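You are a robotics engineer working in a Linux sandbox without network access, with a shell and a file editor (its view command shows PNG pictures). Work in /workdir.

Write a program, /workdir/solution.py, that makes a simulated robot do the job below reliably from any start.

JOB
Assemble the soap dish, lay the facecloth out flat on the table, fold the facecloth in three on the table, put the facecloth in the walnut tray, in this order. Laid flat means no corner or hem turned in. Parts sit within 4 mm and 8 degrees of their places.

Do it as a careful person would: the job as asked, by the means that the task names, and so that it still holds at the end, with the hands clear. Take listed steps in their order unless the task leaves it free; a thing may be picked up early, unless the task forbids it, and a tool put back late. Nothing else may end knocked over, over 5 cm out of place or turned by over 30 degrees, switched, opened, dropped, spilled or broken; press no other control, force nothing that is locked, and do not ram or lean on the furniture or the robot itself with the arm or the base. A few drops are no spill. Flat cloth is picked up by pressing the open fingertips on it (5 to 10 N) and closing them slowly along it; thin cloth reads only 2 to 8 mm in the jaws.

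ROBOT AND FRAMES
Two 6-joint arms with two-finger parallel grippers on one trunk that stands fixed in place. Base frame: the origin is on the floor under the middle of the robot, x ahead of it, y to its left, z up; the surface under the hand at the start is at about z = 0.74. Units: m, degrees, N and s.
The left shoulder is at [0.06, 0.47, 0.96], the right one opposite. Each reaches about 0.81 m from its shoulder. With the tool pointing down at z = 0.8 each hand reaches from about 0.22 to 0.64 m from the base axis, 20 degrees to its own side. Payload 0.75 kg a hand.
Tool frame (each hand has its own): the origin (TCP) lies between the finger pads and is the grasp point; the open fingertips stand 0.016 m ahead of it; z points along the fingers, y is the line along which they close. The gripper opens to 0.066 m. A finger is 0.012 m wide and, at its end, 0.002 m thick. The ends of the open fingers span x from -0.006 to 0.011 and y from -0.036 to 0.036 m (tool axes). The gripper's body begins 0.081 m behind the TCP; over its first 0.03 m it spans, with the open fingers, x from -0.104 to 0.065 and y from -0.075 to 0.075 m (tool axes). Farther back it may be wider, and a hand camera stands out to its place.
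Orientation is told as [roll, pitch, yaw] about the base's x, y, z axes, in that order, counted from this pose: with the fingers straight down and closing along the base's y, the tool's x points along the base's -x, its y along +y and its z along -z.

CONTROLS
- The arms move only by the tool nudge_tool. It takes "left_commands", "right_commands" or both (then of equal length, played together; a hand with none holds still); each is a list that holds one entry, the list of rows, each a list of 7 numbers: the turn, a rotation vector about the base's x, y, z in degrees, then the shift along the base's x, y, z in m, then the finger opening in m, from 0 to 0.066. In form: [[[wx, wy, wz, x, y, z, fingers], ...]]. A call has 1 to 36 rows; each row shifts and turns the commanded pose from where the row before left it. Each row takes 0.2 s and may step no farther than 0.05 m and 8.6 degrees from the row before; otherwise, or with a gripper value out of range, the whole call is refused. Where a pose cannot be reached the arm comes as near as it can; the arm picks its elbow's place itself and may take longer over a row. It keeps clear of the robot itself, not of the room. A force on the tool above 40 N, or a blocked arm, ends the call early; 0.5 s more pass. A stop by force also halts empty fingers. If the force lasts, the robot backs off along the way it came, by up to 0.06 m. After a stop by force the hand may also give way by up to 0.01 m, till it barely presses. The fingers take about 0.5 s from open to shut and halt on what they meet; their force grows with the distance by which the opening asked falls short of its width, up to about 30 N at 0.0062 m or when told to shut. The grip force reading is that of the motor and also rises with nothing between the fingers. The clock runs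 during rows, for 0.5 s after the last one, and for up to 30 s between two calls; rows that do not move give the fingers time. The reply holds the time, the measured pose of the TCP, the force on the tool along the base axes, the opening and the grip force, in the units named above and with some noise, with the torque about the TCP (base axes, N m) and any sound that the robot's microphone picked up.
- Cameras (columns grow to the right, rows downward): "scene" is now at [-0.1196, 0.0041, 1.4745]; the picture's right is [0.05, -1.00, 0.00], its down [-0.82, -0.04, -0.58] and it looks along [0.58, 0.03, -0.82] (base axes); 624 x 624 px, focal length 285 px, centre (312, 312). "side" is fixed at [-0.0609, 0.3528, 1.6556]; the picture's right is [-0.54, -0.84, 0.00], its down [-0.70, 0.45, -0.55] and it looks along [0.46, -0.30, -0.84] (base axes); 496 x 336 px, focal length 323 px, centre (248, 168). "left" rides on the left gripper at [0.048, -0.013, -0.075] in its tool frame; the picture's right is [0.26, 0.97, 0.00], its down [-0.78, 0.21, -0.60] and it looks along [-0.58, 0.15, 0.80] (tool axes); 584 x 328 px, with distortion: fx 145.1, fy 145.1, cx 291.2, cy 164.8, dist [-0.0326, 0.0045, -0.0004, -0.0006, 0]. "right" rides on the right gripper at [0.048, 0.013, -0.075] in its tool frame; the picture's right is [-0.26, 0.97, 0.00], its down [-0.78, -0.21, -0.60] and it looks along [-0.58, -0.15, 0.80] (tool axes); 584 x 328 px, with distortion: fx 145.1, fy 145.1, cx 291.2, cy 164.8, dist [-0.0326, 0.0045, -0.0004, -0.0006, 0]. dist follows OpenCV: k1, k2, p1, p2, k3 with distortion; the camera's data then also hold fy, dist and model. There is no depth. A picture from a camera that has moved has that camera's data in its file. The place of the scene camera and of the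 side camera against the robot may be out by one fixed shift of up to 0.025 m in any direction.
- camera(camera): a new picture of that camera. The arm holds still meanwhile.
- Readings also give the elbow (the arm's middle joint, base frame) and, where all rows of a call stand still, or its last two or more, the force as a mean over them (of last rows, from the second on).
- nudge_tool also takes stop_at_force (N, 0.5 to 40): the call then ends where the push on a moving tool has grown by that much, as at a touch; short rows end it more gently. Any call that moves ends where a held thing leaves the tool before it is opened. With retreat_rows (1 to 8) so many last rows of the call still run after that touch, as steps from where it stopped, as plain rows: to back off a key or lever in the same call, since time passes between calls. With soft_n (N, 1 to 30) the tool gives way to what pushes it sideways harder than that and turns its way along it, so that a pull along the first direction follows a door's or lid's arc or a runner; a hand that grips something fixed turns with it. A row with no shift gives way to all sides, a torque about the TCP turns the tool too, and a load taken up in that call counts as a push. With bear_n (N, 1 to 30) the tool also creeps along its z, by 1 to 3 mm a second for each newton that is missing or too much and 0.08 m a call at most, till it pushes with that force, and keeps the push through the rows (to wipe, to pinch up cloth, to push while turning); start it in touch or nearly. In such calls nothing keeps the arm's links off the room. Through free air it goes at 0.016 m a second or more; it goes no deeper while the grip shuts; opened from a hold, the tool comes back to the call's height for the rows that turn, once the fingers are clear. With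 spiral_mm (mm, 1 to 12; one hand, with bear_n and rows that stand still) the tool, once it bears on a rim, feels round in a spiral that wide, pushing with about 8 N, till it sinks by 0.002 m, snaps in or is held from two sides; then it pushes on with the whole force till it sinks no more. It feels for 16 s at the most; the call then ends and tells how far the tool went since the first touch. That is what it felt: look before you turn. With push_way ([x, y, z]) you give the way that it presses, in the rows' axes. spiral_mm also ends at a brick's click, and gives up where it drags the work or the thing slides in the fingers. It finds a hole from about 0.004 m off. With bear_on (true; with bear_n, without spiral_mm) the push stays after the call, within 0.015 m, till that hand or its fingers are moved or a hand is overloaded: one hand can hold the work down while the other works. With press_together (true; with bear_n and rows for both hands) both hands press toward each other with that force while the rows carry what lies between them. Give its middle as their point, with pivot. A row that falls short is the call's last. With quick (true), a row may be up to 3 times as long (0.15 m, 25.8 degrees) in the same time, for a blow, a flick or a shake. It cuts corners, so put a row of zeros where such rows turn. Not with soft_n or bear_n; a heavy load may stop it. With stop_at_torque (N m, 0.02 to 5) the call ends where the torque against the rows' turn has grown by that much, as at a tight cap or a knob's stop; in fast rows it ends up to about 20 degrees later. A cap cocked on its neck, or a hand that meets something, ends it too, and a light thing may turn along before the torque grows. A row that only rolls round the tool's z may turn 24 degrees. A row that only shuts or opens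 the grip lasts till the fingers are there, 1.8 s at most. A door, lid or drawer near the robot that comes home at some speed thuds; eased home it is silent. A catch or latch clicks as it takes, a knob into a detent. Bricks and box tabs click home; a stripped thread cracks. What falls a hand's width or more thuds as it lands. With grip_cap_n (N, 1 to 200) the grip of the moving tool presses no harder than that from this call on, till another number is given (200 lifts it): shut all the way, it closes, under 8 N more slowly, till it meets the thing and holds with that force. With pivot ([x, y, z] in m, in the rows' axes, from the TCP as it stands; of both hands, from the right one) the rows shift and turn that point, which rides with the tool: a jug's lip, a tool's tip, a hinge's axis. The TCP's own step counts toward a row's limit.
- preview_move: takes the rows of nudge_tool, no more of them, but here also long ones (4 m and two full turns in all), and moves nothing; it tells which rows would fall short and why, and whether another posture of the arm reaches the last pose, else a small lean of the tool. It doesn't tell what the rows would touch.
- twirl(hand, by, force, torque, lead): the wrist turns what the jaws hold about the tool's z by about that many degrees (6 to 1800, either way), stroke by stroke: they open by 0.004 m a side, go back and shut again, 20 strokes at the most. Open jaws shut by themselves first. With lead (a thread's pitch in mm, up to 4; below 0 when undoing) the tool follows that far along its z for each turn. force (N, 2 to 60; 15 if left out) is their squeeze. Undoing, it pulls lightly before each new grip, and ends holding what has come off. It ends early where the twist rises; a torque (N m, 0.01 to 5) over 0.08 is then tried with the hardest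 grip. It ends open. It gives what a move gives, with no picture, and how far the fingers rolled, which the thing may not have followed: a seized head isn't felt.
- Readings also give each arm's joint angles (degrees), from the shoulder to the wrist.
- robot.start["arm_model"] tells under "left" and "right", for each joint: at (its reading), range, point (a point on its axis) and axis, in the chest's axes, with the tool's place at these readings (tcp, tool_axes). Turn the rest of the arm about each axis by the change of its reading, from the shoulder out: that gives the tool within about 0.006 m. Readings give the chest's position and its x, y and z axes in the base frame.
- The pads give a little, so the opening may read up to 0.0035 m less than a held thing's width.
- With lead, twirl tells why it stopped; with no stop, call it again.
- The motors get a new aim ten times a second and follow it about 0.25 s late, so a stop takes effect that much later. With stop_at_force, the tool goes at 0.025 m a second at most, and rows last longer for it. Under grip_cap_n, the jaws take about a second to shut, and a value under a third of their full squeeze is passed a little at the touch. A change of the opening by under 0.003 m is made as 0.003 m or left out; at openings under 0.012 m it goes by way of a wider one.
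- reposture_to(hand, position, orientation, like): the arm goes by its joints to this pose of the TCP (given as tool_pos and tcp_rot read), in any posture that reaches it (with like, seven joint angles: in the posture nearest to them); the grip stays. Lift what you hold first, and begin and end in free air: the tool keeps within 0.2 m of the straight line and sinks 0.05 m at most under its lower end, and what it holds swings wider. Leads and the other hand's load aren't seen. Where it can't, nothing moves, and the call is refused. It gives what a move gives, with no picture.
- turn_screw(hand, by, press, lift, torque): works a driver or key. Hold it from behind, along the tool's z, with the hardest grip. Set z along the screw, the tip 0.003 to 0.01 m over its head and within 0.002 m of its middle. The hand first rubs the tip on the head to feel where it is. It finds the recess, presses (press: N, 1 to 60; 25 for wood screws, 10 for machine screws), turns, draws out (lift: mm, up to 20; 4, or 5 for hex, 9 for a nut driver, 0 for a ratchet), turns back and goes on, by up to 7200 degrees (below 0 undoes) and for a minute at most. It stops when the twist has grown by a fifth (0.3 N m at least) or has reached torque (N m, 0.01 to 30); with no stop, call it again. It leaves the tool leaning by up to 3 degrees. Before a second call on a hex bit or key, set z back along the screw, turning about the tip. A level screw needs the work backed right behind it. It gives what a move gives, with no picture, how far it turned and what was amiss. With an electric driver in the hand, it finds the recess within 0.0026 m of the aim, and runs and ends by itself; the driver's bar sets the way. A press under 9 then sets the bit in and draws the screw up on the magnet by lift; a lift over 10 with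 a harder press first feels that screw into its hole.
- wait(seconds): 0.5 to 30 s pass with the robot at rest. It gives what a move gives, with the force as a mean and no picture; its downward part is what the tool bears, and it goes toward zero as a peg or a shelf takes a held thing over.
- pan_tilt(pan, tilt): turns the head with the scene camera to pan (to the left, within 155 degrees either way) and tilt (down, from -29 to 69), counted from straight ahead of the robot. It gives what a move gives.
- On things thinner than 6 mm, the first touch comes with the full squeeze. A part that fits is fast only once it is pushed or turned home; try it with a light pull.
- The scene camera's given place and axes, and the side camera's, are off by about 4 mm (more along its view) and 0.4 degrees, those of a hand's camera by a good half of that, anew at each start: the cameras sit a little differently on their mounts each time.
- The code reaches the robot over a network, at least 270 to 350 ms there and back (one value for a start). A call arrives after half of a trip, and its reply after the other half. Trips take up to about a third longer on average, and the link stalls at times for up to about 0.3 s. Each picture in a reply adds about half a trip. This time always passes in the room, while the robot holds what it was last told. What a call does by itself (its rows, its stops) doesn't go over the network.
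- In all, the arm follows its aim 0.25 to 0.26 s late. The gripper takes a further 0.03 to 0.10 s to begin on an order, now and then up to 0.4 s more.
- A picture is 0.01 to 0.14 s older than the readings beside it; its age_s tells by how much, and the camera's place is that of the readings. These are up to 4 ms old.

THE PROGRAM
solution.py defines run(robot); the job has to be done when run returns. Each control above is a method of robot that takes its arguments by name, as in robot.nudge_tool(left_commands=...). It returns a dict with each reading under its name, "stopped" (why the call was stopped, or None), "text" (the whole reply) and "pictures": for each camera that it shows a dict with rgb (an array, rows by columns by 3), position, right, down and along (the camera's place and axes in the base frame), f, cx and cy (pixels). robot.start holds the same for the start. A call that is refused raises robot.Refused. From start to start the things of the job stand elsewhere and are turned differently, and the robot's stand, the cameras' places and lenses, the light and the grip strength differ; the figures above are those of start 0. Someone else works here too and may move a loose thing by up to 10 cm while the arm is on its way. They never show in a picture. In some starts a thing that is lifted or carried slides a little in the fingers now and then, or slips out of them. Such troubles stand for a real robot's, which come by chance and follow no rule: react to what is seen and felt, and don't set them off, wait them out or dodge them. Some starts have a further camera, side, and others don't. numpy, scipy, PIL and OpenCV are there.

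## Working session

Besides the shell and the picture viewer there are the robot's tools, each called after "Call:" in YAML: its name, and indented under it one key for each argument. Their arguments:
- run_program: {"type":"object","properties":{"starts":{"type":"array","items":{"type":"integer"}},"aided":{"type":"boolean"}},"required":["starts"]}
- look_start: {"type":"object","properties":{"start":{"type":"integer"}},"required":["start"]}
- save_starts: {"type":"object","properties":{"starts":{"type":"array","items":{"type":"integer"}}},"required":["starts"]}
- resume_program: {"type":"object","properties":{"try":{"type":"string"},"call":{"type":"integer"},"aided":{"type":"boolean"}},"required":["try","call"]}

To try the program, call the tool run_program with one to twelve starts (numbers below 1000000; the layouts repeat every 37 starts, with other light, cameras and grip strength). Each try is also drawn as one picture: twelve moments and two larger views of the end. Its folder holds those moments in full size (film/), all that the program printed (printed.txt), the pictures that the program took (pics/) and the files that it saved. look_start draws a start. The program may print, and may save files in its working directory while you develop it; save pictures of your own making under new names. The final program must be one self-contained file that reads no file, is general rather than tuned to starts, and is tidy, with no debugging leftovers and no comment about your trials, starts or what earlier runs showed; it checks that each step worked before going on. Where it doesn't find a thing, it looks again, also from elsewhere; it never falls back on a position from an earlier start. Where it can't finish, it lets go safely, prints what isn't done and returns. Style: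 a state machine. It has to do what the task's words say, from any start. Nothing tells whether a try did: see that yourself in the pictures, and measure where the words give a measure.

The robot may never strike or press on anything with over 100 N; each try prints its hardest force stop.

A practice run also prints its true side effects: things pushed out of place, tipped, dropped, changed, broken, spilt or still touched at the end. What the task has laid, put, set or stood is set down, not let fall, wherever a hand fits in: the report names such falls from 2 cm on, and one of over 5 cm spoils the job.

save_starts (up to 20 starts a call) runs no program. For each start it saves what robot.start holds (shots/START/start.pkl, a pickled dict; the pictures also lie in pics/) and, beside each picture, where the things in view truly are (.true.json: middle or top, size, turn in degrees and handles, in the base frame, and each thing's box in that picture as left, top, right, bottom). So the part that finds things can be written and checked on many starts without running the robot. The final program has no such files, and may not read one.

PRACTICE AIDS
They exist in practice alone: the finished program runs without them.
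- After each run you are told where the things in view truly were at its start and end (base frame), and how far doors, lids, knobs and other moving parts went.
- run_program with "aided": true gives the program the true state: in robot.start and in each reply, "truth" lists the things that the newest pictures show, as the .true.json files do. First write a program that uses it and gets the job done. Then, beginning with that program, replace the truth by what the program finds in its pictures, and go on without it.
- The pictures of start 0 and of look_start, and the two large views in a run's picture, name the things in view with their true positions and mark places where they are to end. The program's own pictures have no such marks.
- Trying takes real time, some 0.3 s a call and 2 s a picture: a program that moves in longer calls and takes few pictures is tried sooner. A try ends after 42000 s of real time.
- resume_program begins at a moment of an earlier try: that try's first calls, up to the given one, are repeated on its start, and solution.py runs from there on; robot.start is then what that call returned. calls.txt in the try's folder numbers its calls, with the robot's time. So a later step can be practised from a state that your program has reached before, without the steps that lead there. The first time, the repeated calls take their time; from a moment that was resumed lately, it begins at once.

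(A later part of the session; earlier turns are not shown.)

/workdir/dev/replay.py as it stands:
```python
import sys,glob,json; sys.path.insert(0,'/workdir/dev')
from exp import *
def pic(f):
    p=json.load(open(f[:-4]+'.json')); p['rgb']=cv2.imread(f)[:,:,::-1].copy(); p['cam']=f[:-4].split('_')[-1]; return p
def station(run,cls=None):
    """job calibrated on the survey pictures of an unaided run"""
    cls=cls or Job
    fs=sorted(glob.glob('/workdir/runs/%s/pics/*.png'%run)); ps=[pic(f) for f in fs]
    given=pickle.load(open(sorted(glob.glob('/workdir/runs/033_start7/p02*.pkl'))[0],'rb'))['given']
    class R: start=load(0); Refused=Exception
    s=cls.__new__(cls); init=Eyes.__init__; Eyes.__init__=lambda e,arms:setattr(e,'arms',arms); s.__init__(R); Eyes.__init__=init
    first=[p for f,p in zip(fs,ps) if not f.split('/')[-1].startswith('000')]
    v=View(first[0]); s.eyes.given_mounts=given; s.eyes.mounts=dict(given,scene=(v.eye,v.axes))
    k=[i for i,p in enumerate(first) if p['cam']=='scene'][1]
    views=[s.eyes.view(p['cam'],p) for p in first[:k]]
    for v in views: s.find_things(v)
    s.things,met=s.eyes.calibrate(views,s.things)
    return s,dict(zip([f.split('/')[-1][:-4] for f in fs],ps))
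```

```bash
cd /workdir && sed -n 1440,1927p solution.py
```

```text
                break
        return self.carry({"right": down}, step=0.015)


# ---------------------------------------------------------------- the soap dish

FITTER = "left"
SEAT = {"dish": 0.0, "rack": 0.0055, "soap": 0.026}                 # each part's foot above the dish's foot
GRIP_DEPTHS = {"rack": (0.009, 0.007, 0.005), "soap": (0.015, 0.012, 0.009)}
TILT_DOUBT = {"dish": 0.2, "rack": 0.12, "soap": 0.25}              # how much better a tipped part has to fit
LOOK_HEIGHTS = (0.035, 0.02, 0.05)                                  # of the fingertips over a part, tried in turn
LYING_FLAT = (0.006, 0.006, 5.0, 0.001, 0.4, 0.4)
LYING_ANYHOW = (0.006, 0.006, 5.0, 0.005, 6.0, 6.0)
ROUND_THE_RACK = (0.0003, 0.0006, 0.6)
AS_GRIPPED = (0.004, 0.002, 2.0, 0.002, 0.1, 0.1)
SLID = [(0, 0, 0), (0, 0, 0, -0.005), (0, 0, 0, 0, 0, 10), (0, 0, 0, 0, 0, -10), (0.008, 0, 0), (-0.008, 0, 0)]
NEARBY = [(0, 0, 0), (0.005, 0, 0), (-0.005, 0, 0), (0, 0.005, 0), (0, -0.005, 0)]
A_SLAT_AWAY = [(0, 0, 0), (0, Slats.PITCH, 0), (0, -Slats.PITCH, 0), (0.014, 0, 0), (-0.014, 0, 0)]
SWING_WAY, STEEPEST = -142, 70      # the heading in which the arm can lean farthest; how the rack comes down there
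TIPPED = [(0, 0, 0), (0, 0.003, 0, 0.006, 13, 0), (0, -0.003, 0, 0.006, -13, 0),
          (0, 0, 0, 0.006, 0, 7), (0, 0, 0, 0.006, 0, -7)]


def match(view, guess, spread, spans=(8, 6, 4, 2)):
    """Fits a part to a hand's picture: (how well its visible outline is met, Thing)."""
    share, thing, _ = refine(view, guess, spread, spans)
    if abs(unit(view.eye - thing.foot) @ thing.axes[:, 2]) < 0.25:      # seen edge-on, it would fit any straight edge
        return 0.0, thing
    return min(share / max(view.in_sight(thing), 0.25), 1.0), thing


def best_match(view, likely, spread, unlikely, doubt):
    """The best fit from likely guesses, or from unlikely ones, which may lie anyhow, if it is better by `doubt`."""
    loose = [match(view, guess, LYING_ANYHOW) for guess in unlikely]
    fits = [match(view, guess, spread) for guess in likely] + [(quality - doubt, part) for quality, part in loose]
    return max(fits, key=lambda found: found[0])


def bars_on_top(view, rack):
    """Whether the rack's cross bars show as plain bands, not striped by slats that lie over them."""
    lines = np.stack(np.broadcast_arrays([[-Slats.BAR], [Slats.BAR]], np.linspace(-0.024, 0.024, 25), 0.0), -1)
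    pixels = view.pixels(rack.foot + lines @ rack.axes.T)
    clear = view.sample(view.clear, pixels) > 0.99
    steps = np.abs(np.diff(view.sample(view.shades, pixels)[..., 0])) * clear[:, 1:] * clear[:, :-1]
    return clear.mean(1).max() > 0.8 and steps.sum(1).max() < 1.4


class DishWork(Handler):
    """Finds the parts of the soap dish from close above and sets one on the other."""

    def covering(self, name):
        """The later parts that lie on this one."""
        later = PARTS[PARTS.index(name) + 1:]
        return [self.things[n] for n in later if self.things[name].distance(self.things[n].foot) < 0.01]

    def pile(self, name):
        return [self.things[name]] + self.covering(name)

    def level_under(self, part):
        """The height at which a part would lie flat where it is."""
        dish = self.things["dish"]
        if part.name != "dish" and dish.distance(part.foot) < -0.015:
            return dish.foot[2] + SEAT[part.name]
        return TRAY_FLOOR if self.things["grey tray"].distance(part.foot) < 0 else TABLE

    def rack_is_in(self):
        """Whether the rack lies level at the height that it has only between the walls of the dish."""
        dish, rack = self.things["dish"], self.things["rack"]
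        too_high = rack.foot[2] - dish.foot[2] - SEAT["rack"]
        return dish.distance(rack.foot) < -0.015 and rack.tilt < 2.5 and abs(too_high) < 0.0045

    def dish_round_rack(self, view):
        """The dish, slid along the rack that sits in it to where both ends of its rim show as white bands."""
        rack, size = self.things["rack"].level(self.things["dish"].foot[2]), SHAPES["dish"].size
        shifts = np.linspace(-0.009, 0.009, 37)
        bands = 0.0
        for end in (size[0] / 2 - 0.002) * np.array([1, -1]):
            rim = np.stack(np.broadcast_arrays(end + shifts[:, None], np.linspace(-0.02, 0.02, 21), size[2]), -1)
            blue = np.log(12 + view.sample(view.rgb, view.pixels(rack.foot + rim @ rack.axes.T))[..., 2].mean(1))
            bands = bands + np.maximum(blue[6:-6] - np.maximum(blue[:-12], blue[12:]), 0)
        return Thing("dish", rack.foot + shifts[6 + np.argmax(bands)] * rack.axes[:, 0], rack.axes)

    def recognise(self, view, name):
        """The part as a hand's picture shows it, or None."""
        known = self.things[name]
        bare = view.without(*self.covering(name))
        doubt = 0.3 if name == "rack" and self.covering(name) else TILT_DOUBT[name]
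        if name == "dish" and self.rack_is_in():
            quality, part = match(bare, self.dish_round_rack(view), ROUND_THE_RACK, (2, 2))
            if quality > 0.3:
                return part.level(known.foot[2])
        quality, part = match(bare, known.level(self.level_under(known)), LYING_FLAT)
        if quality < 0.9:
            guesses = [known, search(bare, name, known.foot[2], known.foot, 0.12)[1]]
            guesses += [Thing(name, upper.foot, upper.axes) for upper in self.covering(name)[:1]]
            guesses = [guess.level(self.level_under(guess)) for guess in guesses]
            quality, part = best_match(bare, [guess.moved(by) for guess in guesses for by in NEARBY], LYING_FLAT,
                                       [guess.moved(by) for guess in guesses for by in TIPPED], doubt)
        if name == "rack" and quality < 0.4:
            guesses = [guess for _, guess in candidates(bare, name, TRAY_FLOOR, known.foot, 0.12)]
            part = best_match(bare, [part], LYING_FLAT, [guess.moved(by) for guess in guesses for by in TIPPED], 0)[1]
        if quality < 0.8:
            guesses = [part.shifted(by) for by in A_SLAT_AWAY]
            quality, part = best_match(bare, [guess.level(self.level_under(guess)) for guess in guesses], LYING_FLAT,
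                                       guesses, doubt)
        if name == "rack" and quality < 0.9 and not self.covering(name):
            guesses = [guess.level(self.level_under(guess)).turned_over() for guess in (known, part)]
            back = best_match(view, [guess.shifted(by) for guess in guesses for by in A_SLAT_AWAY], LYING_FLAT,
                              [guess.moved(by) for guess in guesses for by in TIPPED], doubt)
            if back[0] > 0.55 and bars_on_top(view, back[1]):
                quality, part = back
        return part if quality > 0.55 else None

    def examine(self, name, clearance):
        """Looks from close above at a part and at what lies on it; whether all of that was recognised."""
        for _ in range(3):
            known, pile = self.things[name], self.pile(name)
            height = max(max(part.top[2] for part in pile) + clearance, TABLE + 0.065)
            self.travel({FITTER: tips_at(FITTER, at(known.foot, height), known.yaw)}, jaw=OPEN, settle=True)
            view = self.eyes.look(FITTER)
            for part in pile[::-1]:
                found = self.recognise(view, part.name)
                if found is None:
                    return False
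                self.things[part.name] = found
            if np.linalg.norm(found.foot - known.foot) < 0.015 and abs(wrap(found.yaw - known.yaw, 180)) < 12:
                return True
        return False

    def look_for(self, pile, camera):
        """Looks from afar for parts that lay on each other; those below are taken to be under the top one."""
        self.travel({FITTER: ASIDE[FITTER] if camera == "scene" else viewpoint(FITTER, pile[0].foot, 0.28, 0, 12)})
        view = self.eyes.look(camera)
        self.track(view, "grey tray")
        for count in range(len(pile), 0, -1):
            top = pile[count - 1]
            found = find(view, top.name, top.foot, 0.2, self.level_under(top), sure=count < len(pile))
            if found:
                for part in pile[:count]:
                    self.things[part.name] = Thing(part.name, at(found.foot, part.foot[2]), found.axes)

    def locate(self, name):
        """Examines a part, and looks for it from farther off if it isn't where it was; whether it was found."""
        pile = self.pile(name)
        for clearance, camera in zip(LOOK_HEIGHTS, (FITTER, "scene")):
            if self.examine(name, clearance):
                return True
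            self.look_for(pile, camera)
        return self.examine(name, LOOK_HEIGHTS[-1])

    def seat(self, name):
        """Where a part belongs."""
        dish, rack = self.things["dish"], self.things["rack"]
        middle = dish.foot if name == "rack" else between(dish.foot, rack.foot, 0.5)
        return Thing(name, at(middle, dish.foot[2] + SEAT[name]), rot_z(dish.yaw))

    def seated(self, name, within):
        """Whether a part sits in its place, so near to the middle of each part under it."""
        part, seat = self.things[name], self.seat(name)
        if name == "rack":
            return self.rack_is_in() and np.linalg.norm((part.foot - seat.foot)[:2]) < within
        off = max(np.linalg.norm((part.foot - self.things[under].foot)[:2]) for under in ("rack", "dish"))
        return off < within and part.tilt < 3 and abs(wrap(part.yaw - seat.yaw, 180)) < 5

    @staticmethod
    def grips_across(part, along, lean=0):
        """Poses with the fingers across a part at a place along it, the deepest first, leant toward its middle."""
        tool = part.axes @ pointing(wrap(heading(part.axes[:, 0]) - part.yaw), lean, 180 * (along > 0))
        if not reachable(FITTER, part.top, tool):
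            tool = reaching(FITTER, part.top, part.yaw)
        return [(part.top + part.axes @ [along, 0, -depth] - tool @ PAD, tool) for depth in GRIP_DEPTHS[part.name]]

    def grip_pose(self, name):
        """The first grip that the neighbours leave room for: near a part's middle, or on a cross bar that lies on top.

        Failing that it is the shallowest, and over the dish no deeper than its rim, which would jam in the fingers."""
        part, dish = self.things[name], self.things["dish"]
        ways = [(0,), (0.008,), (-0.008,), (0.016,), (-0.016,)]
        if part.on_its_back:
            part = part.turned_over()
            far = np.copysign(Slats.BAR, part.axes[0, 0])
            ways = [(far, 40), (far, 30), (-far,), (far,)]
        poses = [pose for how in ways for pose in self.grips_across(part, *how)]
        position, tool = poses[-1 if self.things[name].on_its_back else 2]
        if dish.distance(part.foot) < -0.015:
            position = position + max(dish.top[2] - 0.002 - (position + tool @ PAD)[2], 0) * UP
        return next((pose for pose in poses if self.fits(*pose, OPEN, {name, "grey tray"}, 0.001)), (position, tool))

    def take(self, name):
        """Grips a part that has just been examined, after a closer look; whether it is in the fingers."""
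        for _ in range(3):
            position, tool = self.grip_pose(name)
            self.arms.go({FITTER: (position - 0.016 * tool[:, 2], tool)}, step=0.012, settle=True)
            found = self.recognise(self.eyes.look(FITTER), name)
            off = np.linalg.norm(found.foot - self.things[name].foot) if found else np.inf
            if off > 0.012:
                return False
            self.things[name] = found
            if off < 0.005:
                break
        self.arms.go({FITTER: self.grip_pose(name)}, step=0.008, ease=2, settle=True)
        self.arms.jaws([FITTER], 0.0, 2)
        self.in_hand = found.within(*self.arms.pose(FITTER))
        return self.grips(name)

    def grips(self, name):
        return abs(self.arms.width(FITTER) + 0.002 - SHAPES[name].size[1]) < 0.005

    def bring(self, goal, step=0.01, ease=3):
        """Moves the part in the hand to a pose and sees how it is held; the picture, or None if the part is lost."""
        held = self.in_hand
        tool = goal.axes @ rot_z(wrap(heading(held.axes[:, 0]) + 180 - held.yaw)) @ held.axes.T
        if not reachable(FITTER, goal.foot - tool @ held.foot, tool):
            tool = reaching(FITTER, goal.foot - tool @ held.foot, yaw_of(tool))
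        position = goal.foot - tool @ held.foot
        self.arms.go({FITTER: (position, tool)}, step=step, twist=3.0, ease=ease, settle=True, free=ease == 1)
        pose = self.arms.pose(FITTER)
        part = self.things[held.name] = held.out_of(*pose)
        if not self.grips(held.name):
            self.things[held.name] = part.level(self.level_under(part))
            return None
        view = self.eyes.look(FITTER)
        quality, part = best_match(view, [part], AS_GRIPPED, [part.moved(by) for by in SLID], 0.08)
        if quality > 0.55:
            self.things[held.name], self.in_hand = part, part.within(*pose)
        return view

    def way_in(self, name):
        """The poses by which a part comes down into its seat.

        The rack goes in with one side low, slides till that side meets the wall of the dish, and is then levelled."""
        seat = self.seat(name)
        rim = self.things["dish"].top[2] - seat.foot[2]
        tips = self.tips(FITTER)[2] - self.things[name].foot[2]
        stages = {"rack": [(0.004, rim + 0.016, 10), (0.004, rim + 0.009, 10), (0.004, rim, 10),
                           (-0.002, rim - 0.001, 10), (-0.002, max(rim + 0.002 - tips, 0.0), 0)],
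                  "soap": [(0, up, 0) for up in (0.015, 0.009, 0.004, 0.0)]}[name]
        return [Thing(name, [0, aside, up], turn([roll, 0, 0])).out_of(seat.foot, seat.axes)
                for aside, up, roll in stages]

    def dish_stays(self, view, name):
        """Whether the dish is still under the part in the hand, as far as a picture can tell."""
        view = view.without(*{self.things[name], *self.covering("dish")})
        dish = self.things["dish"]
        share, found, _ = refine(view, dish, LYING_FLAT)
        met = share > 0.65 * view.in_sight(dish) and np.linalg.norm(found.foot - dish.foot) < 0.0035
        return met or view.in_sight(dish) < 0.1

    def lower(self, name):
        """Brings the part in the hand down into its seat, anew if it ends beside it; False if the dish has gone."""
        for attempt in range(3):
            for stage, goal in enumerate(self.way_in(name)):
                view = self.bring(goal) if stage else self.bring(goal, 0.015, 1)
                if view is None:
                    return True
                if stage == 1 and not self.dish_stays(view, name):
                    return False
            off = (self.things[name].foot - goal.foot) @ goal.axes
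            if np.linalg.norm(off[:2] * [1, name == "soap"]) < 0.0017 + 0.0004 * attempt:
                break
        return True

    def move_over(self, goal, height):
        """Lifts the part in the hand to a height and lowers it from there to a pose."""
        lifted = [Thing(part.name, at(part.foot, height), part.axes) for part in (self.things[goal.name], goal)]
        return all(self.bring(stop, 0.012, 1) for stop in lifted + [goal.moved([0, 0, 0, 0.002])])

    def release(self):
        self.arms.jaws([FITTER], OPEN, 3)
        position, tool = self.arms.pose(FITTER)
        self.arms.go({FITTER: (position + 0.035 * UP, tool)}, step=0.012)

    def put(self, name):
        """Takes a part that has just been examined and sets it in its seat, or back if the dish has been moved."""
        gone = False
        if self.take(name):
            origin, height = self.things[name], self.way_in(name)[0].foot[2]
            gone = self.bring(Thing(name, at(origin.foot, height), origin.axes), 0.012, 1) and not self.lower(name)
            if gone:
                self.move_over(origin, height)
        self.release()
        if gone:
            self.look_for(self.pile("dish"), FITTER)

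    def take_off_soap(self):
        """Lays the soap, just examined, on the end of the grey tray that is farther from the dish."""
        if self.take("soap"):
            soap, tray = self.things["soap"], self.things["grey tray"]
            spot = max((tray.foot + y * tray.axes[:, 1] for y in (0.1, -0.1)), key=self.things["dish"].distance)
            self.move_over(Thing("soap", at(spot, TRAY_FLOOR), rot_z(soap.yaw)), soap.foot[2] + 0.02)
        self.release()

    def free_spot(self, yaw):
        """Where on the grey tray the rack, turned so, is farthest from the other parts: (how far, place)."""
        tray, others = self.things["grey tray"], (self.things["dish"], self.things["soap"])
        rim = SHAPES["rack"].sides()[0] @ rot_z(yaw).T
        spots = [at(tray.foot + y * tray.axes[:, 1], TRAY_FLOOR) for y in np.linspace(-0.08, 0.08, 17)]
        rooms = [min(other.distance(spot + rim).min() for other in others) for spot in spots]
        return max(rooms), spots[np.argmax(rooms)]

    def swing_over(self, lean):
        """Swings the rack past upright, stands it on its low end, and lays it down as it swivels in the fingers.

        Where the grey tray has no room for that, it does so to the right of it. Returns whether it got that far."""
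        tray, (room, spot) = self.things["grey tray"], self.free_spot(SWING_WAY)
        if room < 0.004:
            spot = at(tray.foot[:2] + 0.215 * way(tray.yaw - 90), TABLE)
        arc = []
        for share in np.linspace(1, 0.05, 6):
            tool = pointing(SWING_WAY, 15 + share * (180 - STEEPEST - lean - 15), SWING_WAY)
            run, rise = (2 * Slats.BAR + 0.007) * way(share * STEEPEST)
            grip = spot + at((Slats.BAR - run) * way(SWING_WAY), 0.005 + rise)
            arc.append((grip - tool @ (PAD - 0.004 * UP), tool))
        swing = [tips_at(FITTER, self.tips(FITTER) + 0.12 * UP, self.things["rack"].yaw),
                 *(tips_at(FITTER, spot + 0.14 * UP, yaw) for yaw in (SWING_WAY / 2, SWING_WAY)),
                 (arc[0][0] + 0.04 * UP, arc[0][1])]
        if not self.arms.follow({FITTER: swing}, step=0.012, twist=5.0, settle=True) or not self.grips("rack"):
            return False
        self.arms.follow({FITTER: arc}, step=0.006, twist=3.0, free=False, stop_at_force=25)
        self.things["rack"] = Thing("rack", spot, rot_z(SWING_WAY + 180))
        return True

    def turn_rack_over(self):
        """Turns the rack from its back onto its feet, or first lays it where the fingers have room to lean."""
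        if self.take("rack"):
            lean, yaw = self.in_hand.tilt, self.things["grey tray"].yaw
            if not (lean > 25 and self.swing_over(lean)) and self.grips("rack"):
                laid = Thing("rack", self.free_spot(yaw)[1], rot_z(yaw)).turned_over()
                self.move_over(laid, self.things["rack"].foot[2] + 0.03)
        self.release()
        self.travel({FITTER: tips_at(FITTER, self.tips(FITTER) + 0.04 * UP, 0)})     # unwinds the wrist


# ---------------------------------------------------------------- the job as a state machine

STEPS = ("assemble the soap dish", "lay the facecloth flat", "fold it in three", "put it in the walnut tray",
         "see that the soap dish is still assembled")
CORNER_HANDS = ("left", "left", "right", "right")


def measures(corners, lengths, widths):
    """Whether a rectangle's left and right side lie in one range, and its far and near side in another."""
    return bool(corners) and all(low < side < high for side, (low, high) in zip(sides(corners), (lengths, widths) * 2))


class Job(DishWork, ClothWork):
    """Each state looks whether the step before it worked, acts on what it sees and names the next state."""
    MOST_VISITS = {"explore": 6, "assemble": 18, "flatten": 25, "fold_near": 8, "fold_far": 12, "put_away": 10,
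                   "check": 10}

    def __init__(self, robot):
        super().__init__(robot)
        self.visits = dict.fromkeys(self.MOST_VISITS, 0)
        self.assembled = self.hung = False
        self.cloth_steps = 0
        self.puts = dict.fromkeys(PARTS, 0)
        self.nearly_flat = 0
        self.corners = None
        self.share_open = 0.0
        self.doubtful = np.zeros((1, 2))        # corners by which the cloth is better not lifted next

    def left_to_do(self):
        return STEPS[:not self.assembled] + STEPS[1 + self.cloth_steps:]

    def run(self, state="explore"):
        while state != "finished":
            self.visits[state] += 1
            if self.visits[state] > self.MOST_VISITS[state]:
                raise GiveUp("too many attempts to " + state.replace("_", " "))
            try:
                state = getattr(self, state)()
            except (self.arms.robot.Refused, ValueError, cv2.error) as trouble:
                print("Beginning the step anew after:", trouble)
                self.free_hands()

    def free_hands(self):
        """Sets down whatever a hand still holds and takes both hands away."""
        for hand in HANDS:
            if self.arms.jaw[hand] == 0 and self.holds(hand):
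                position, tool = self.arms.pose(hand)
                self.arms.go({hand: (at(position, LOW + FINGERTIP), tool)}, step=0.012, free=False, stop_at_force=12)
        self.let_go(HANDS, OPEN)
        self.travel(ASIDE)

    def explore(self):
        known = self.things, dict(self.eyes.mounts), self.arms.offsets
        if self.survey():
            return "assemble"
        self.things, self.eyes.mounts, self.arms.offsets = known
        return "assemble" if self.things else "explore"

    def in_place(self, name):
        """Whether a part sits well enough: at first better than asked, to allow for the error of seeing it."""
        settled = self.assembled or self.covering(name)
        return self.seated(name, 0.004 if settled else 0.003 + 0.0003 * min(self.puts[name] // 2, 3))

    def assemble(self):
        if not self.locate("dish"):
            return "explore"
        for name in ("rack", "soap"):
            if not (self.in_place(name) or self.locate(name)):
                return "explore"
            if not self.in_place(name):
                self.assembled = False
                if self.covering(name):
                    self.take_off_soap()
                elif self.things[name].on_its_back:
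                    self.turn_rack_over()
                else:
                    self.puts[name] += 1
                    self.put(name)
                return "assemble"
        self.assembled = True
        self.travel(ASIDE)
        return "finished" if self.cloth_steps == 3 else "flatten"

    def lies_flat(self, outline):
        """Whether the cloth, hung out and laid down, lies flat within reach; each near miss asks a little less."""
        if not (self.hung and self.corners and self.room(outline.points).min() > 0
                and all(self.pinch_pose(hand, tip)[0] < 4 for hand, tip in zip(CORNER_HANDS, self.corners))):
            return False
        flaw = outline.flaw(self.corners)
        self.nearly_flat += flaw < 2.5
        return flaw < 1 + 0.25 * max(self.nearly_flat - 2, 0)

    def flatten(self):
        self.cloth_steps = 0
        outline = self.look_at_cloth()
        if outline is None:
            return "flatten"
        self.corners = outline.rectangle(0)
        if self.lies_flat(outline):
            self.cloth_steps = 1
            return "fold_near"
        share = outline.area / (LONG * SHORT)
        cost, pair = self.best_pair(outline, self.doubtful)
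        self.hung = cost < 5 and self.misses < 3
        if self.hung:
            self.doubtful = self.spread(pair)
        else:
            self.loosen(outline, hang=not self.misses and share < min(self.share_open + 0.05, 0.45))
        self.share_open = share
        return "flatten"

    def fold_near(self):
        near_left, far_left, far_right, near_right = self.corners
        self.fold((near_left, near_right), (far_left, far_right), 0.645, TABLE + 0.006)
        return "fold_far"

    def fold_far(self):
        outline = self.look_at_cloth()
        corners = outline and outline.rectangle(0)
        if not corners:
            return "flatten"
        near_left, far_left, far_right, near_right = corners
        if not measures(corners, (0.6 * LONG, 0.73 * LONG), (SHORT - 0.02, SHORT + 0.02)):
            self.doubtful = np.array([near_left.place, near_right.place])
            return "flatten"
        self.fold((far_left, far_right), (near_left, near_right), 0.965, TABLE + 0.014)
        return "put_away"

    def put_away(self):
        outline = self.look_at_cloth(TABLE + STRIP_THICKNESS)
        if outline is None or not outline.folded_in_three():
            return "fold_far"
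        self.cloth_steps = 2
        return "check" if self.stow(outline.strip()[0]) else "flatten"

    def check(self):
        outline = self.look_at_cloth(TRAY_FLOOR + STRIP_THICKNESS)
        if outline is None or not outline.folded_in_three(0.015):
            return "flatten"
        if self.things["walnut tray"].distance(outline.points).max() > 0.008:
            return "check" if self.stow(outline.strip()[0]) else "flatten"
        if self.slipped and self.visits["check"] < 4:
            return "flatten"
        self.cloth_steps = 3
        return "assemble"


def run(robot):
    job = Job(robot)
    try:
        job.run()
        print("The job is done.")
    except GiveUp as reason:
        job.free_hands()
        print("Stopped: %s. Not done: %s." % (reason, "; ".join(job.left_to_do())))
```

```bash
cd /workdir && cat dev/t_650.py dev/t_650b.py dev/t_final.py dev/rerun.py dev/join.py; ls runs | tail -15; ls runs/084_start650 runs/084_start650/pics | head -80
```

```text
from rerun import *
ims=[]
def after(s,v): print(s.key)
s=rig('084_start650',after=after)
try:
    for k in range(8): print('==',s.assemble())
except Out as e: print(e)
from rerun import *
s,P=station('084_start650')
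print({n:(t.foot,round(t.yaw)) for n,t in s.things.items()})
for k,p in P.items():
    if int(k[:3])<95 or p['cam']=='right': continue
    v=s.eyes.view(p['cam'],p)
    if p['cam']=='left':
        pos,tool=forward('left',v.joints+s.arms.offsets['left'])[:2]; print(k,'tips',pos+tool@PAD,'yaw %.0f'%yaw_of(tool))
        if pos[2]<0.86: continue
    else: print(k)
    for name in PARTS:
        print('     ',name,*['%.2f+%.2f/2 %s |'%(l,refine_from_afar(v,t)[0],t.foot[:2]) for l,t in candidates(v,name,TRAY_FLOOR,(0.31,0.25),0.2)])
    if int(k[:3])>150: break
"""rows: runs; columns: the last five scene pictures seen from straight above (flat, one fold, two folds, [carried], in tray)"""
import sys,glob,json,cv2,numpy as np
sys.path.insert(0,'/workdir/dev')
import importlib.util
sp=importlib.util.spec_from_file_location('S','/tmp/s.py'); S=importlib.util.module_from_spec(sp); sp.loader.exec_module(S)
def pic(f):
    p=json.load(open(f[:-4]+'.json')); p['rgb']=cv2.imread(f)[:,:,::-1].copy(); return p
ds=[d for r in sys.argv[1].split(',') for d in sorted(glob.glob('/workdir/runs/%s*'%r))]
lo,hi=(int(sys.argv[2]),int(sys.argv[3])) if len(sys.argv)>3 else (0,6)
cols=[]
for d in ds[lo:hi]:
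    fs=sorted(glob.glob(d+'/pics/*_scene.png'))
    col=[]
    for f in [fs[-5],fs[-4],fs[-3],fs[-1]]:
        v=S.View(pic(f)); o=S.find_cloth(v)
        c=o.points.mean(0); plan=S.Plan(c,0.21,0.0016)
        im=cv2.remap(v.rgb,*np.moveaxis(np.float32(plan.pixels(v,0.745)),-1,0),cv2.INTER_CUBIC)[::-1,::-1]
        im=np.uint8(np.clip(im*1.15,0,255)).copy()
        r=o.rectangle(0)
        t=d.split('start')[-1]+' '+f.split('/')[-1][:3]+' %d%%'%(100*o.area/(.32*.28))
        cv2.putText(im,t,(3,12),0,0.42,(255,0,0),1)
        if r: cv2.putText(im,' '.join('%d'%(1000*s) for s in S.sides(r)),(3,258),0,0.42,(255,0,0),1)
        col.append(im)
    cols.append(np.vstack(col))
cv2.imwrite('/workdir/view/s.png',np.hstack(cols)[:,:,::-1])
"""replays the assembly logic on the pictures of an unaided run"""
from replay import *
class Out(Exception): pass
def rig(run,cls=None,after=None):
    s,P=station(run,cls)
    keys=[k for k in P if not k.startswith('000')]
    scenes=[k for k in keys if k.endswith('scene')]
    s.queue=keys[keys.index(scenes[1])+1:]; s.P=P; s.last=None; s.key=None
    a=s.arms; a.q=None
    def look(camera):
        if not s.queue or not s.queue[0].endswith(camera): raise Out('%s wanted, %s next'%(camera,s.queue[:1]))
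        s.key=s.queue.pop(0); v=s.eyes.view(camera,P[s.key]); s.last=v
        if camera=='left': a.q=v.joints
        if after: after(s,v)
        return v
    def go(goals,**k):
        if 'left' in goals:
            a.q=inverse('left',*goals['left'])-a.offsets['left']
            if s.queue and s.queue[0].endswith('left'):
                q=s.eyes.view('left',P[s.queue[0]]).joints
                if np.linalg.norm(forward('left',q)[0]-forward('left',a.q)[0])<0.012: a.q=q
        return True
    s.eyes.look=look; a.go=go; a.joints=lambda h:a.q; a.jaws=lambda *x,**k:True
    s.grips=lambda n:True
    return s
def draw(view,things,k=1.5):
    img=cv2.resize(np.uint8(view.rgb[:,:,::-1]),None,fx=k,fy=k,interpolation=cv2.INTER_CUBIC)
    for t,c in things:
        pts=t.shape.outline((view.eye-t.foot)@t.axes)[0]
        for p in view.pixels(t.foot+pts@t.axes.T): cv2.circle(img,tuple(np.int32((p+0.5)*k)),1,c,-1)
    return img
def sheet(ims,cols,f='/workdir/view/s.png'):
    ims=ims+[ims[0]*0]*(-len(ims)%cols)
    cv2.imwrite(f,np.vstack([np.hstack(ims[i:i+cols]) for i in range(0,len(ims),cols)]))
import glob,re,sys
out='''"""Assembles the soap dish, lays the facecloth flat, folds it in three and puts it in the walnut tray."""
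'''
for f in sorted(glob.glob('/workdir/dev/[a-i]_*.py')):
    lines=[l for l in open(f).read().split('\n') if not l.endswith('# JOIN') and not l.endswith('# DEV')]
    out+='\n'.join(lines).strip('\n')+'\n\n\n'
out=re.sub(r'\n{4,}','\n\n\n',out).rstrip('\n')+'\n'
open(sys.argv[1] if len(sys.argv)>1 else '/workdir/solution.py','w').write(out); compile(out,'s','exec'); print(len(out.split('\n')),'lines')
083_start2
083_start3
083_start5
084_start648
084_start649
084_start650
084_start651
084_start652
084_start653
084_start654
084_start655
084_start656
084_start657
084_start658
084_start659
runs/084_start650:
calls.txt
film
film.png
pics
printed.txt
solution.py

runs/084_start650/pics:
000_left.json
000_left.png
000_right.json
000_right.png
000_scene.json
000_scene.png
000_side.json
000_side.png
003_scene.json
003_scene.png
006_left.json
006_left.png
007_right.json
007_right.png
009_left.json
009_left.png
010_right.json
010_right.png
013_left.json
013_left.png
016_right.json
016_right.png
019_scene.json
019_scene.png
023_left.json
023_left.png
026_left.json
026_left.png
030_left.json
030_left.png
038_left.json
038_left.png
041_left.json
041_left.png
045_left.json
045_left.png
048_left.json
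048_left.png
052_left.json
052_left.png
056_left.json
056_left.png
062_left.json
062_left.png
066_left.json
066_left.png
069_left.json
069_left.png
077_left.json
077_left.png
081_left.json
081_left.png
084_left.json
084_left.png
088_left.json
088_left.png
092_left.json
092_left.png
095_left.json
095_left.png
100_left.json
100_left.png
104_left.json
104_left.png
106_left.json
106_left.png
110_left.json
110_left.png
112_scene.json
112_scene.png
115_left.json
```

```bash
cd /workdir && python3 dev/t_final.py 084 648 659; cat runs/084_start650/printed.txt | tail -30
```

```text
Stopped: too many attempts to explore. Not done: assemble the soap dish; lay the facecloth flat; fold it in three; put it in the walnut tray; see that the soap dish is still assembled.Traceback (most recent call last):
  File "/workdir/dev/t_final.py", line 25, in <module>
    cv2.imwrite('/workdir/view/s.png',np.hstack(cols)[:,:,::-1])
                                      ~~~~~~~~~^^^^^^
    return _nx.concatenate(arrs, 1, dtype=dtype, casting=casting)
           ~~~~~~~~~~~~~~~^^^^^^^^^^^^^^^^^^^^^^^^^^^^^^^^^^^^^^^
ValueError: need at least one array to concatenate
```

```bash
cd /workdir && python3 dev/t_final.py 084 0 6 && cp view/s.png view/s1.png && python3 dev/t_final.py 084 6 12 && cp view/s.png view/s2.png
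```

```text
(no output)
```

View /workdir/view/s1.png

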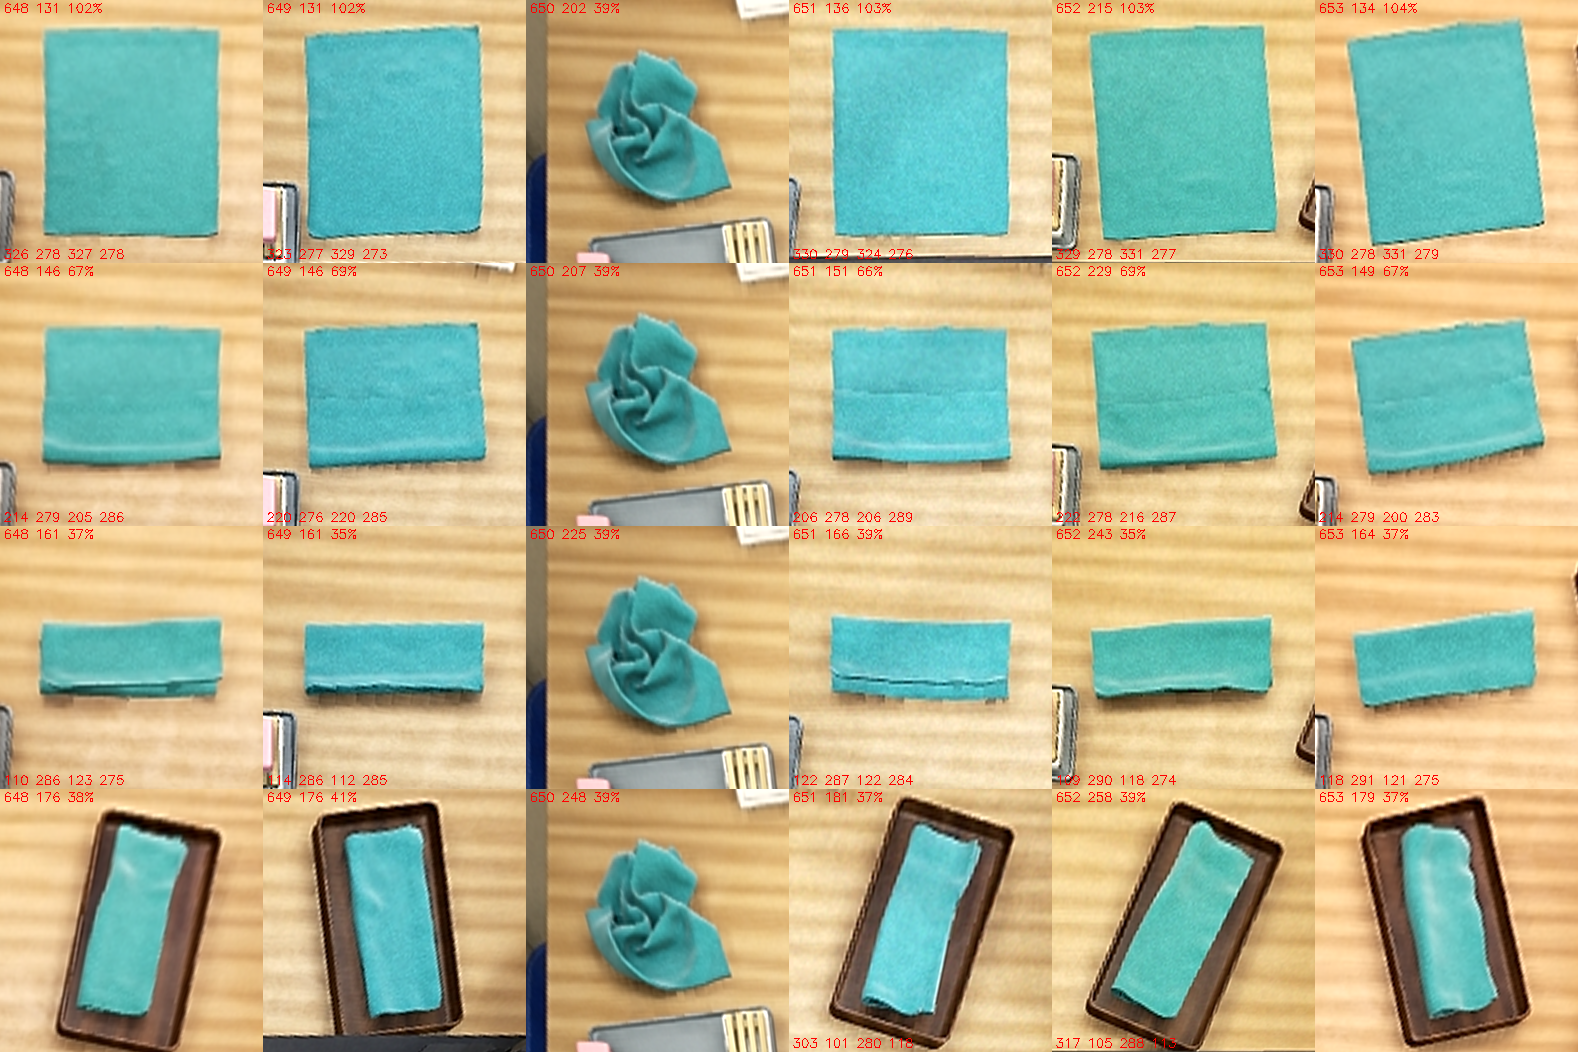

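View /workdir/view/s2.png

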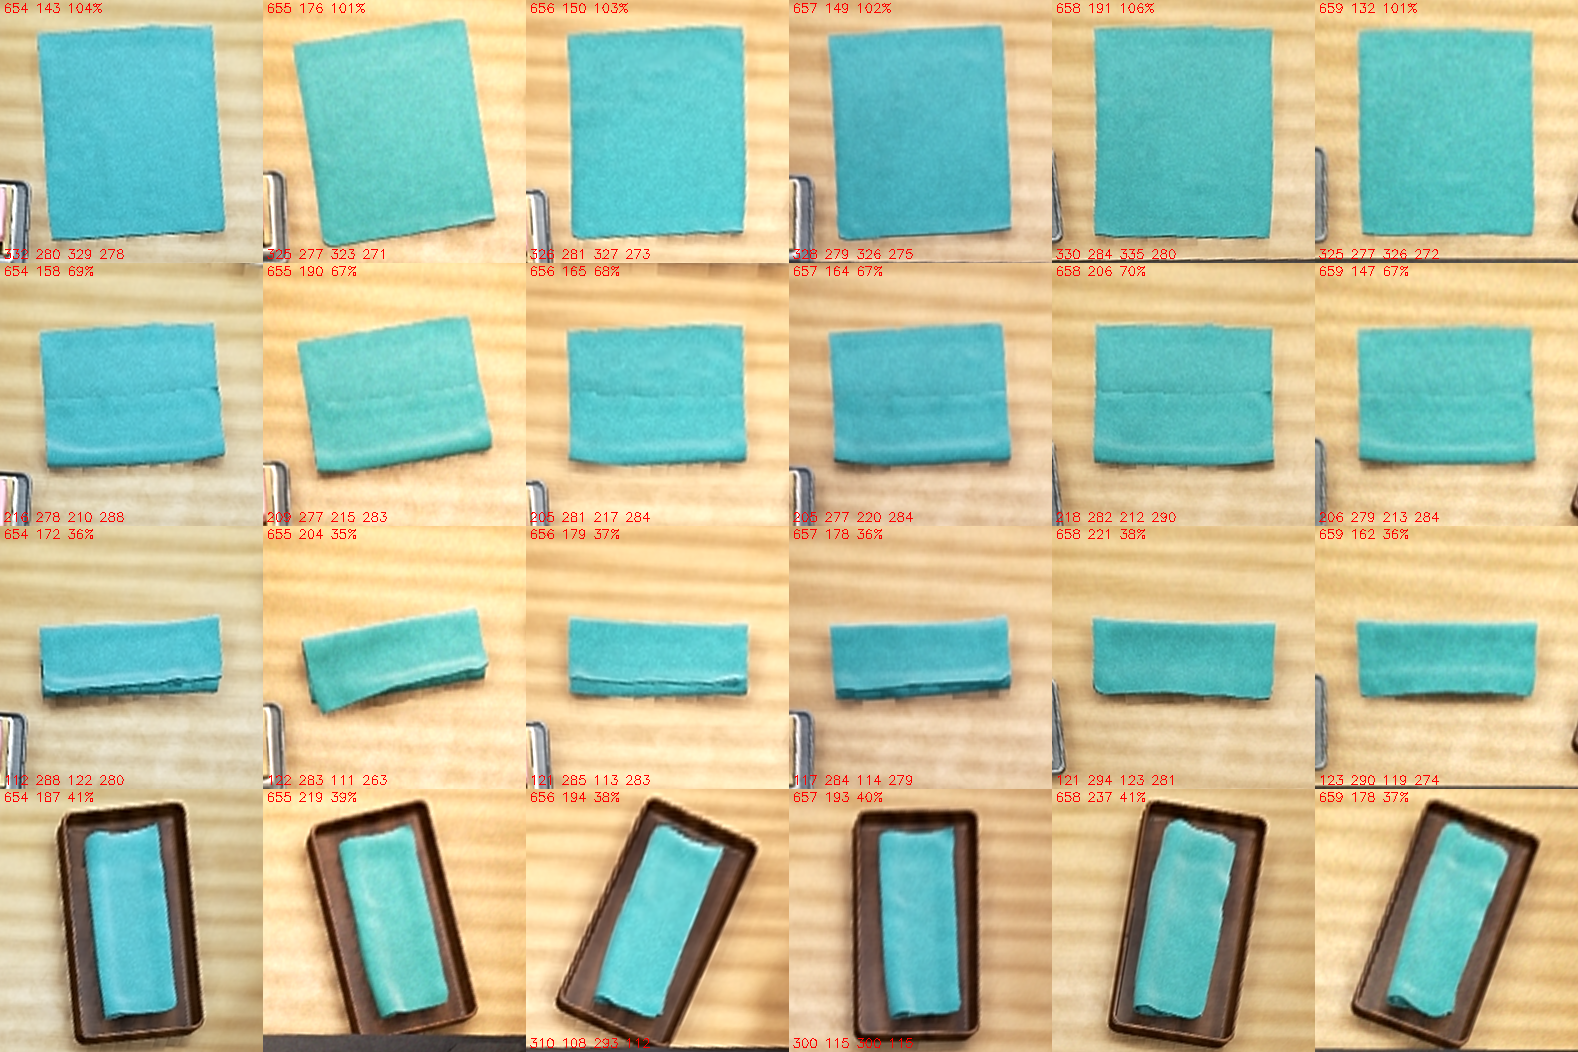

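```bash
cd /workdir && python3 - <<'E'
import cv2,glob,numpy as np
fs=[f for f in sorted(glob.glob('runs/084_start650/pics/*_left.png')) if 76<int(f.split('/')[-1][:3])<135]
ims=[]
for f in fs[:12]:
    im=cv2.imread(f); cv2.putText(im,f.split('/')[-1],(5,18),0,0.6,(0,0,255),2); ims.append(im)
ims+= [ims[0]*0]*(-len(ims)%3)
cv2.imwrite('view/s.png',np.vstack([np.hstack(ims[i:i+3]) for i in range(0,len(ims),3)]))
print([f.split('/')[-1] for f in sorted(glob.glob('runs/084_start650/pics/*.png'))])
E
cat dev/replay.py; sed -n 70,125p runs/084_start650/calls.txt | cut -c1-160
```

```text
['000_left.png', '000_right.png', '000_scene.png', '000_side.png', '003_scene.png', '006_left.png', '007_right.png', '009_left.png', '010_right.png', '013_left.png', '016_right.png', '019_scene.png', '023_left.png', '026_left.png', '030_left.png', '038_left.png', '041_left.png', '045_left.png', '048_left.png', '052_left.png', '056_left.png', '062_left.png', '066_left.png', '069_left.png', '077_left.png', '081_left.png', '084_left.png', '088_left.png', '092_left.png', '095_left.png', '100_left.png', '104_left.png', '106_left.png', '110_left.png', '112_scene.png', '115_left.png', '118_scene.png', '121_left.png', '123_left.png', '124_right.png', '127_left.png', '128_right.png', '130_left.png', '133_right.png', '135_scene.png', '139_left.png', '141_left.png', '144_left.png', '147_scene.png', '150_left.png', '152_scene.png', '155_left.png', '157_left.png', '158_right.png', '160_left.png', '161_right.png', '164_left.png', '166_right.png', '168_scene.png', '172_left.png', '174_left.png', '177_left.png', '179_scene.png', '182_left.png', '184_scene.png', '187_left.png', '189_right.png', '191_left.png', '195_left.png', '197_left.png', '200_left.png', '202_scene.png', '205_left.png', '207_scene.png',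 '209_left.png', '212_right.png', '214_left.png', '217_left.png', '219_left.png', '223_left.png', '225_scene.png', '228_left.png', '230_scene.png', '232_left.png', '235_right.png', '237_left.png', '240_left.png', '242_left.png', '245_left.png', '248_scene.png', '251_left.png']
import sys,glob,json; sys.path.insert(0,'/workdir/dev')
from exp import *
def pic(f):
    p=json.load(open(f[:-4]+'.json')); p['rgb']=cv2.imread(f)[:,:,::-1].copy(); p['cam']=f[:-4].split('_')[-1]; return p
def station(run,cls=None):
    """job calibrated on the survey pictures of an unaided run"""
    cls=cls or Job
    fs=sorted(glob.glob('/workdir/runs/%s/pics/*.png'%run)); ps=[pic(f) for f in fs]
    given=pickle.load(open(sorted(glob.glob('/workdir/runs/033_start7/p02*.pkl'))[0],'rb'))['given']
    class R: start=load(0); Refused=Exception
    s=cls.__new__(cls); init=Eyes.__init__; Eyes.__init__=lambda e,arms:setattr(e,'arms',arms); s.__init__(R); Eyes.__init__=init
    first=[p for f,p in zip(fs,ps) if not f.split('/')[-1].startswith('000')]
    v=View(first[0]); s.eyes.given_mounts=given; s.eyes.mounts=dict(given,scene=(v.eye,v.axes))
    k=[i for i,p in enumerate(first) if p['cam']=='scene'][1]
    views=[s.eyes.view(p['cam'],p) for p in first[:k]]
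    for v in views: s.find_things(v)
    s.things,met=s.eyes.calibrate(views,s.things)
    return s,dict(zip([f.split('/')[-1][:-4] for f in fs],ps))
70 125.6 s camera
71 129.9 s nudge_tool
72 131.3 s wait
73 131.7 s camera
74 133.6 s nudge_tool
75 135.1 s wait
76 135.4 s camera
77 137.9 s nudge_tool
78 139.4 s nudge_tool
79 142.3 s nudge_tool
80 142.6 s camera
81 146.8 s nudge_tool
82 148.2 s wait
83 148.5 s camera
84 151.2 s nudge_tool
85 151.6 s camera
86 155.5 s nudge_tool
87 156.9 s wait
88 157.2 s camera
89 161.8 s nudge_tool
90 162.2 s camera
91 168.0 s nudge_tool
92 169.4 s wait
93 169.8 s camera
94 174.5 s nudge_tool
95 174.9 s camera
96 198.3 s nudge_tool
97 198.6 s camera
98 206.2 s nudge_tool
99 206.6 s camera
100 207.1 s camera
101 210.6 s nudge_tool
102 210.9 s camera
103 211.5 s camera
104 215.3 s nudge_tool
105 215.7 s camera
106 222.4 s nudge_tool
107 222.7 s camera
108 229.4 s nudge_tool
109 229.7 s camera
110 246.8 s nudge_tool
111 248.1 s wait
112 248.5 s camera
113 251.1 s nudge_tool
114 251.5 s camera
115 255.6 s nudge_tool
116 257.0 s wait
117 257.3 s camera
118 261.9 s nudge_tool
119 262.3 s camera
120 267.9 s nudge_tool
121 269.3 s wait
122 269.7 s camera
123 274.2 s nudge_tool
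124 274.6 s camera
125 298.0 s nudge_tool
```

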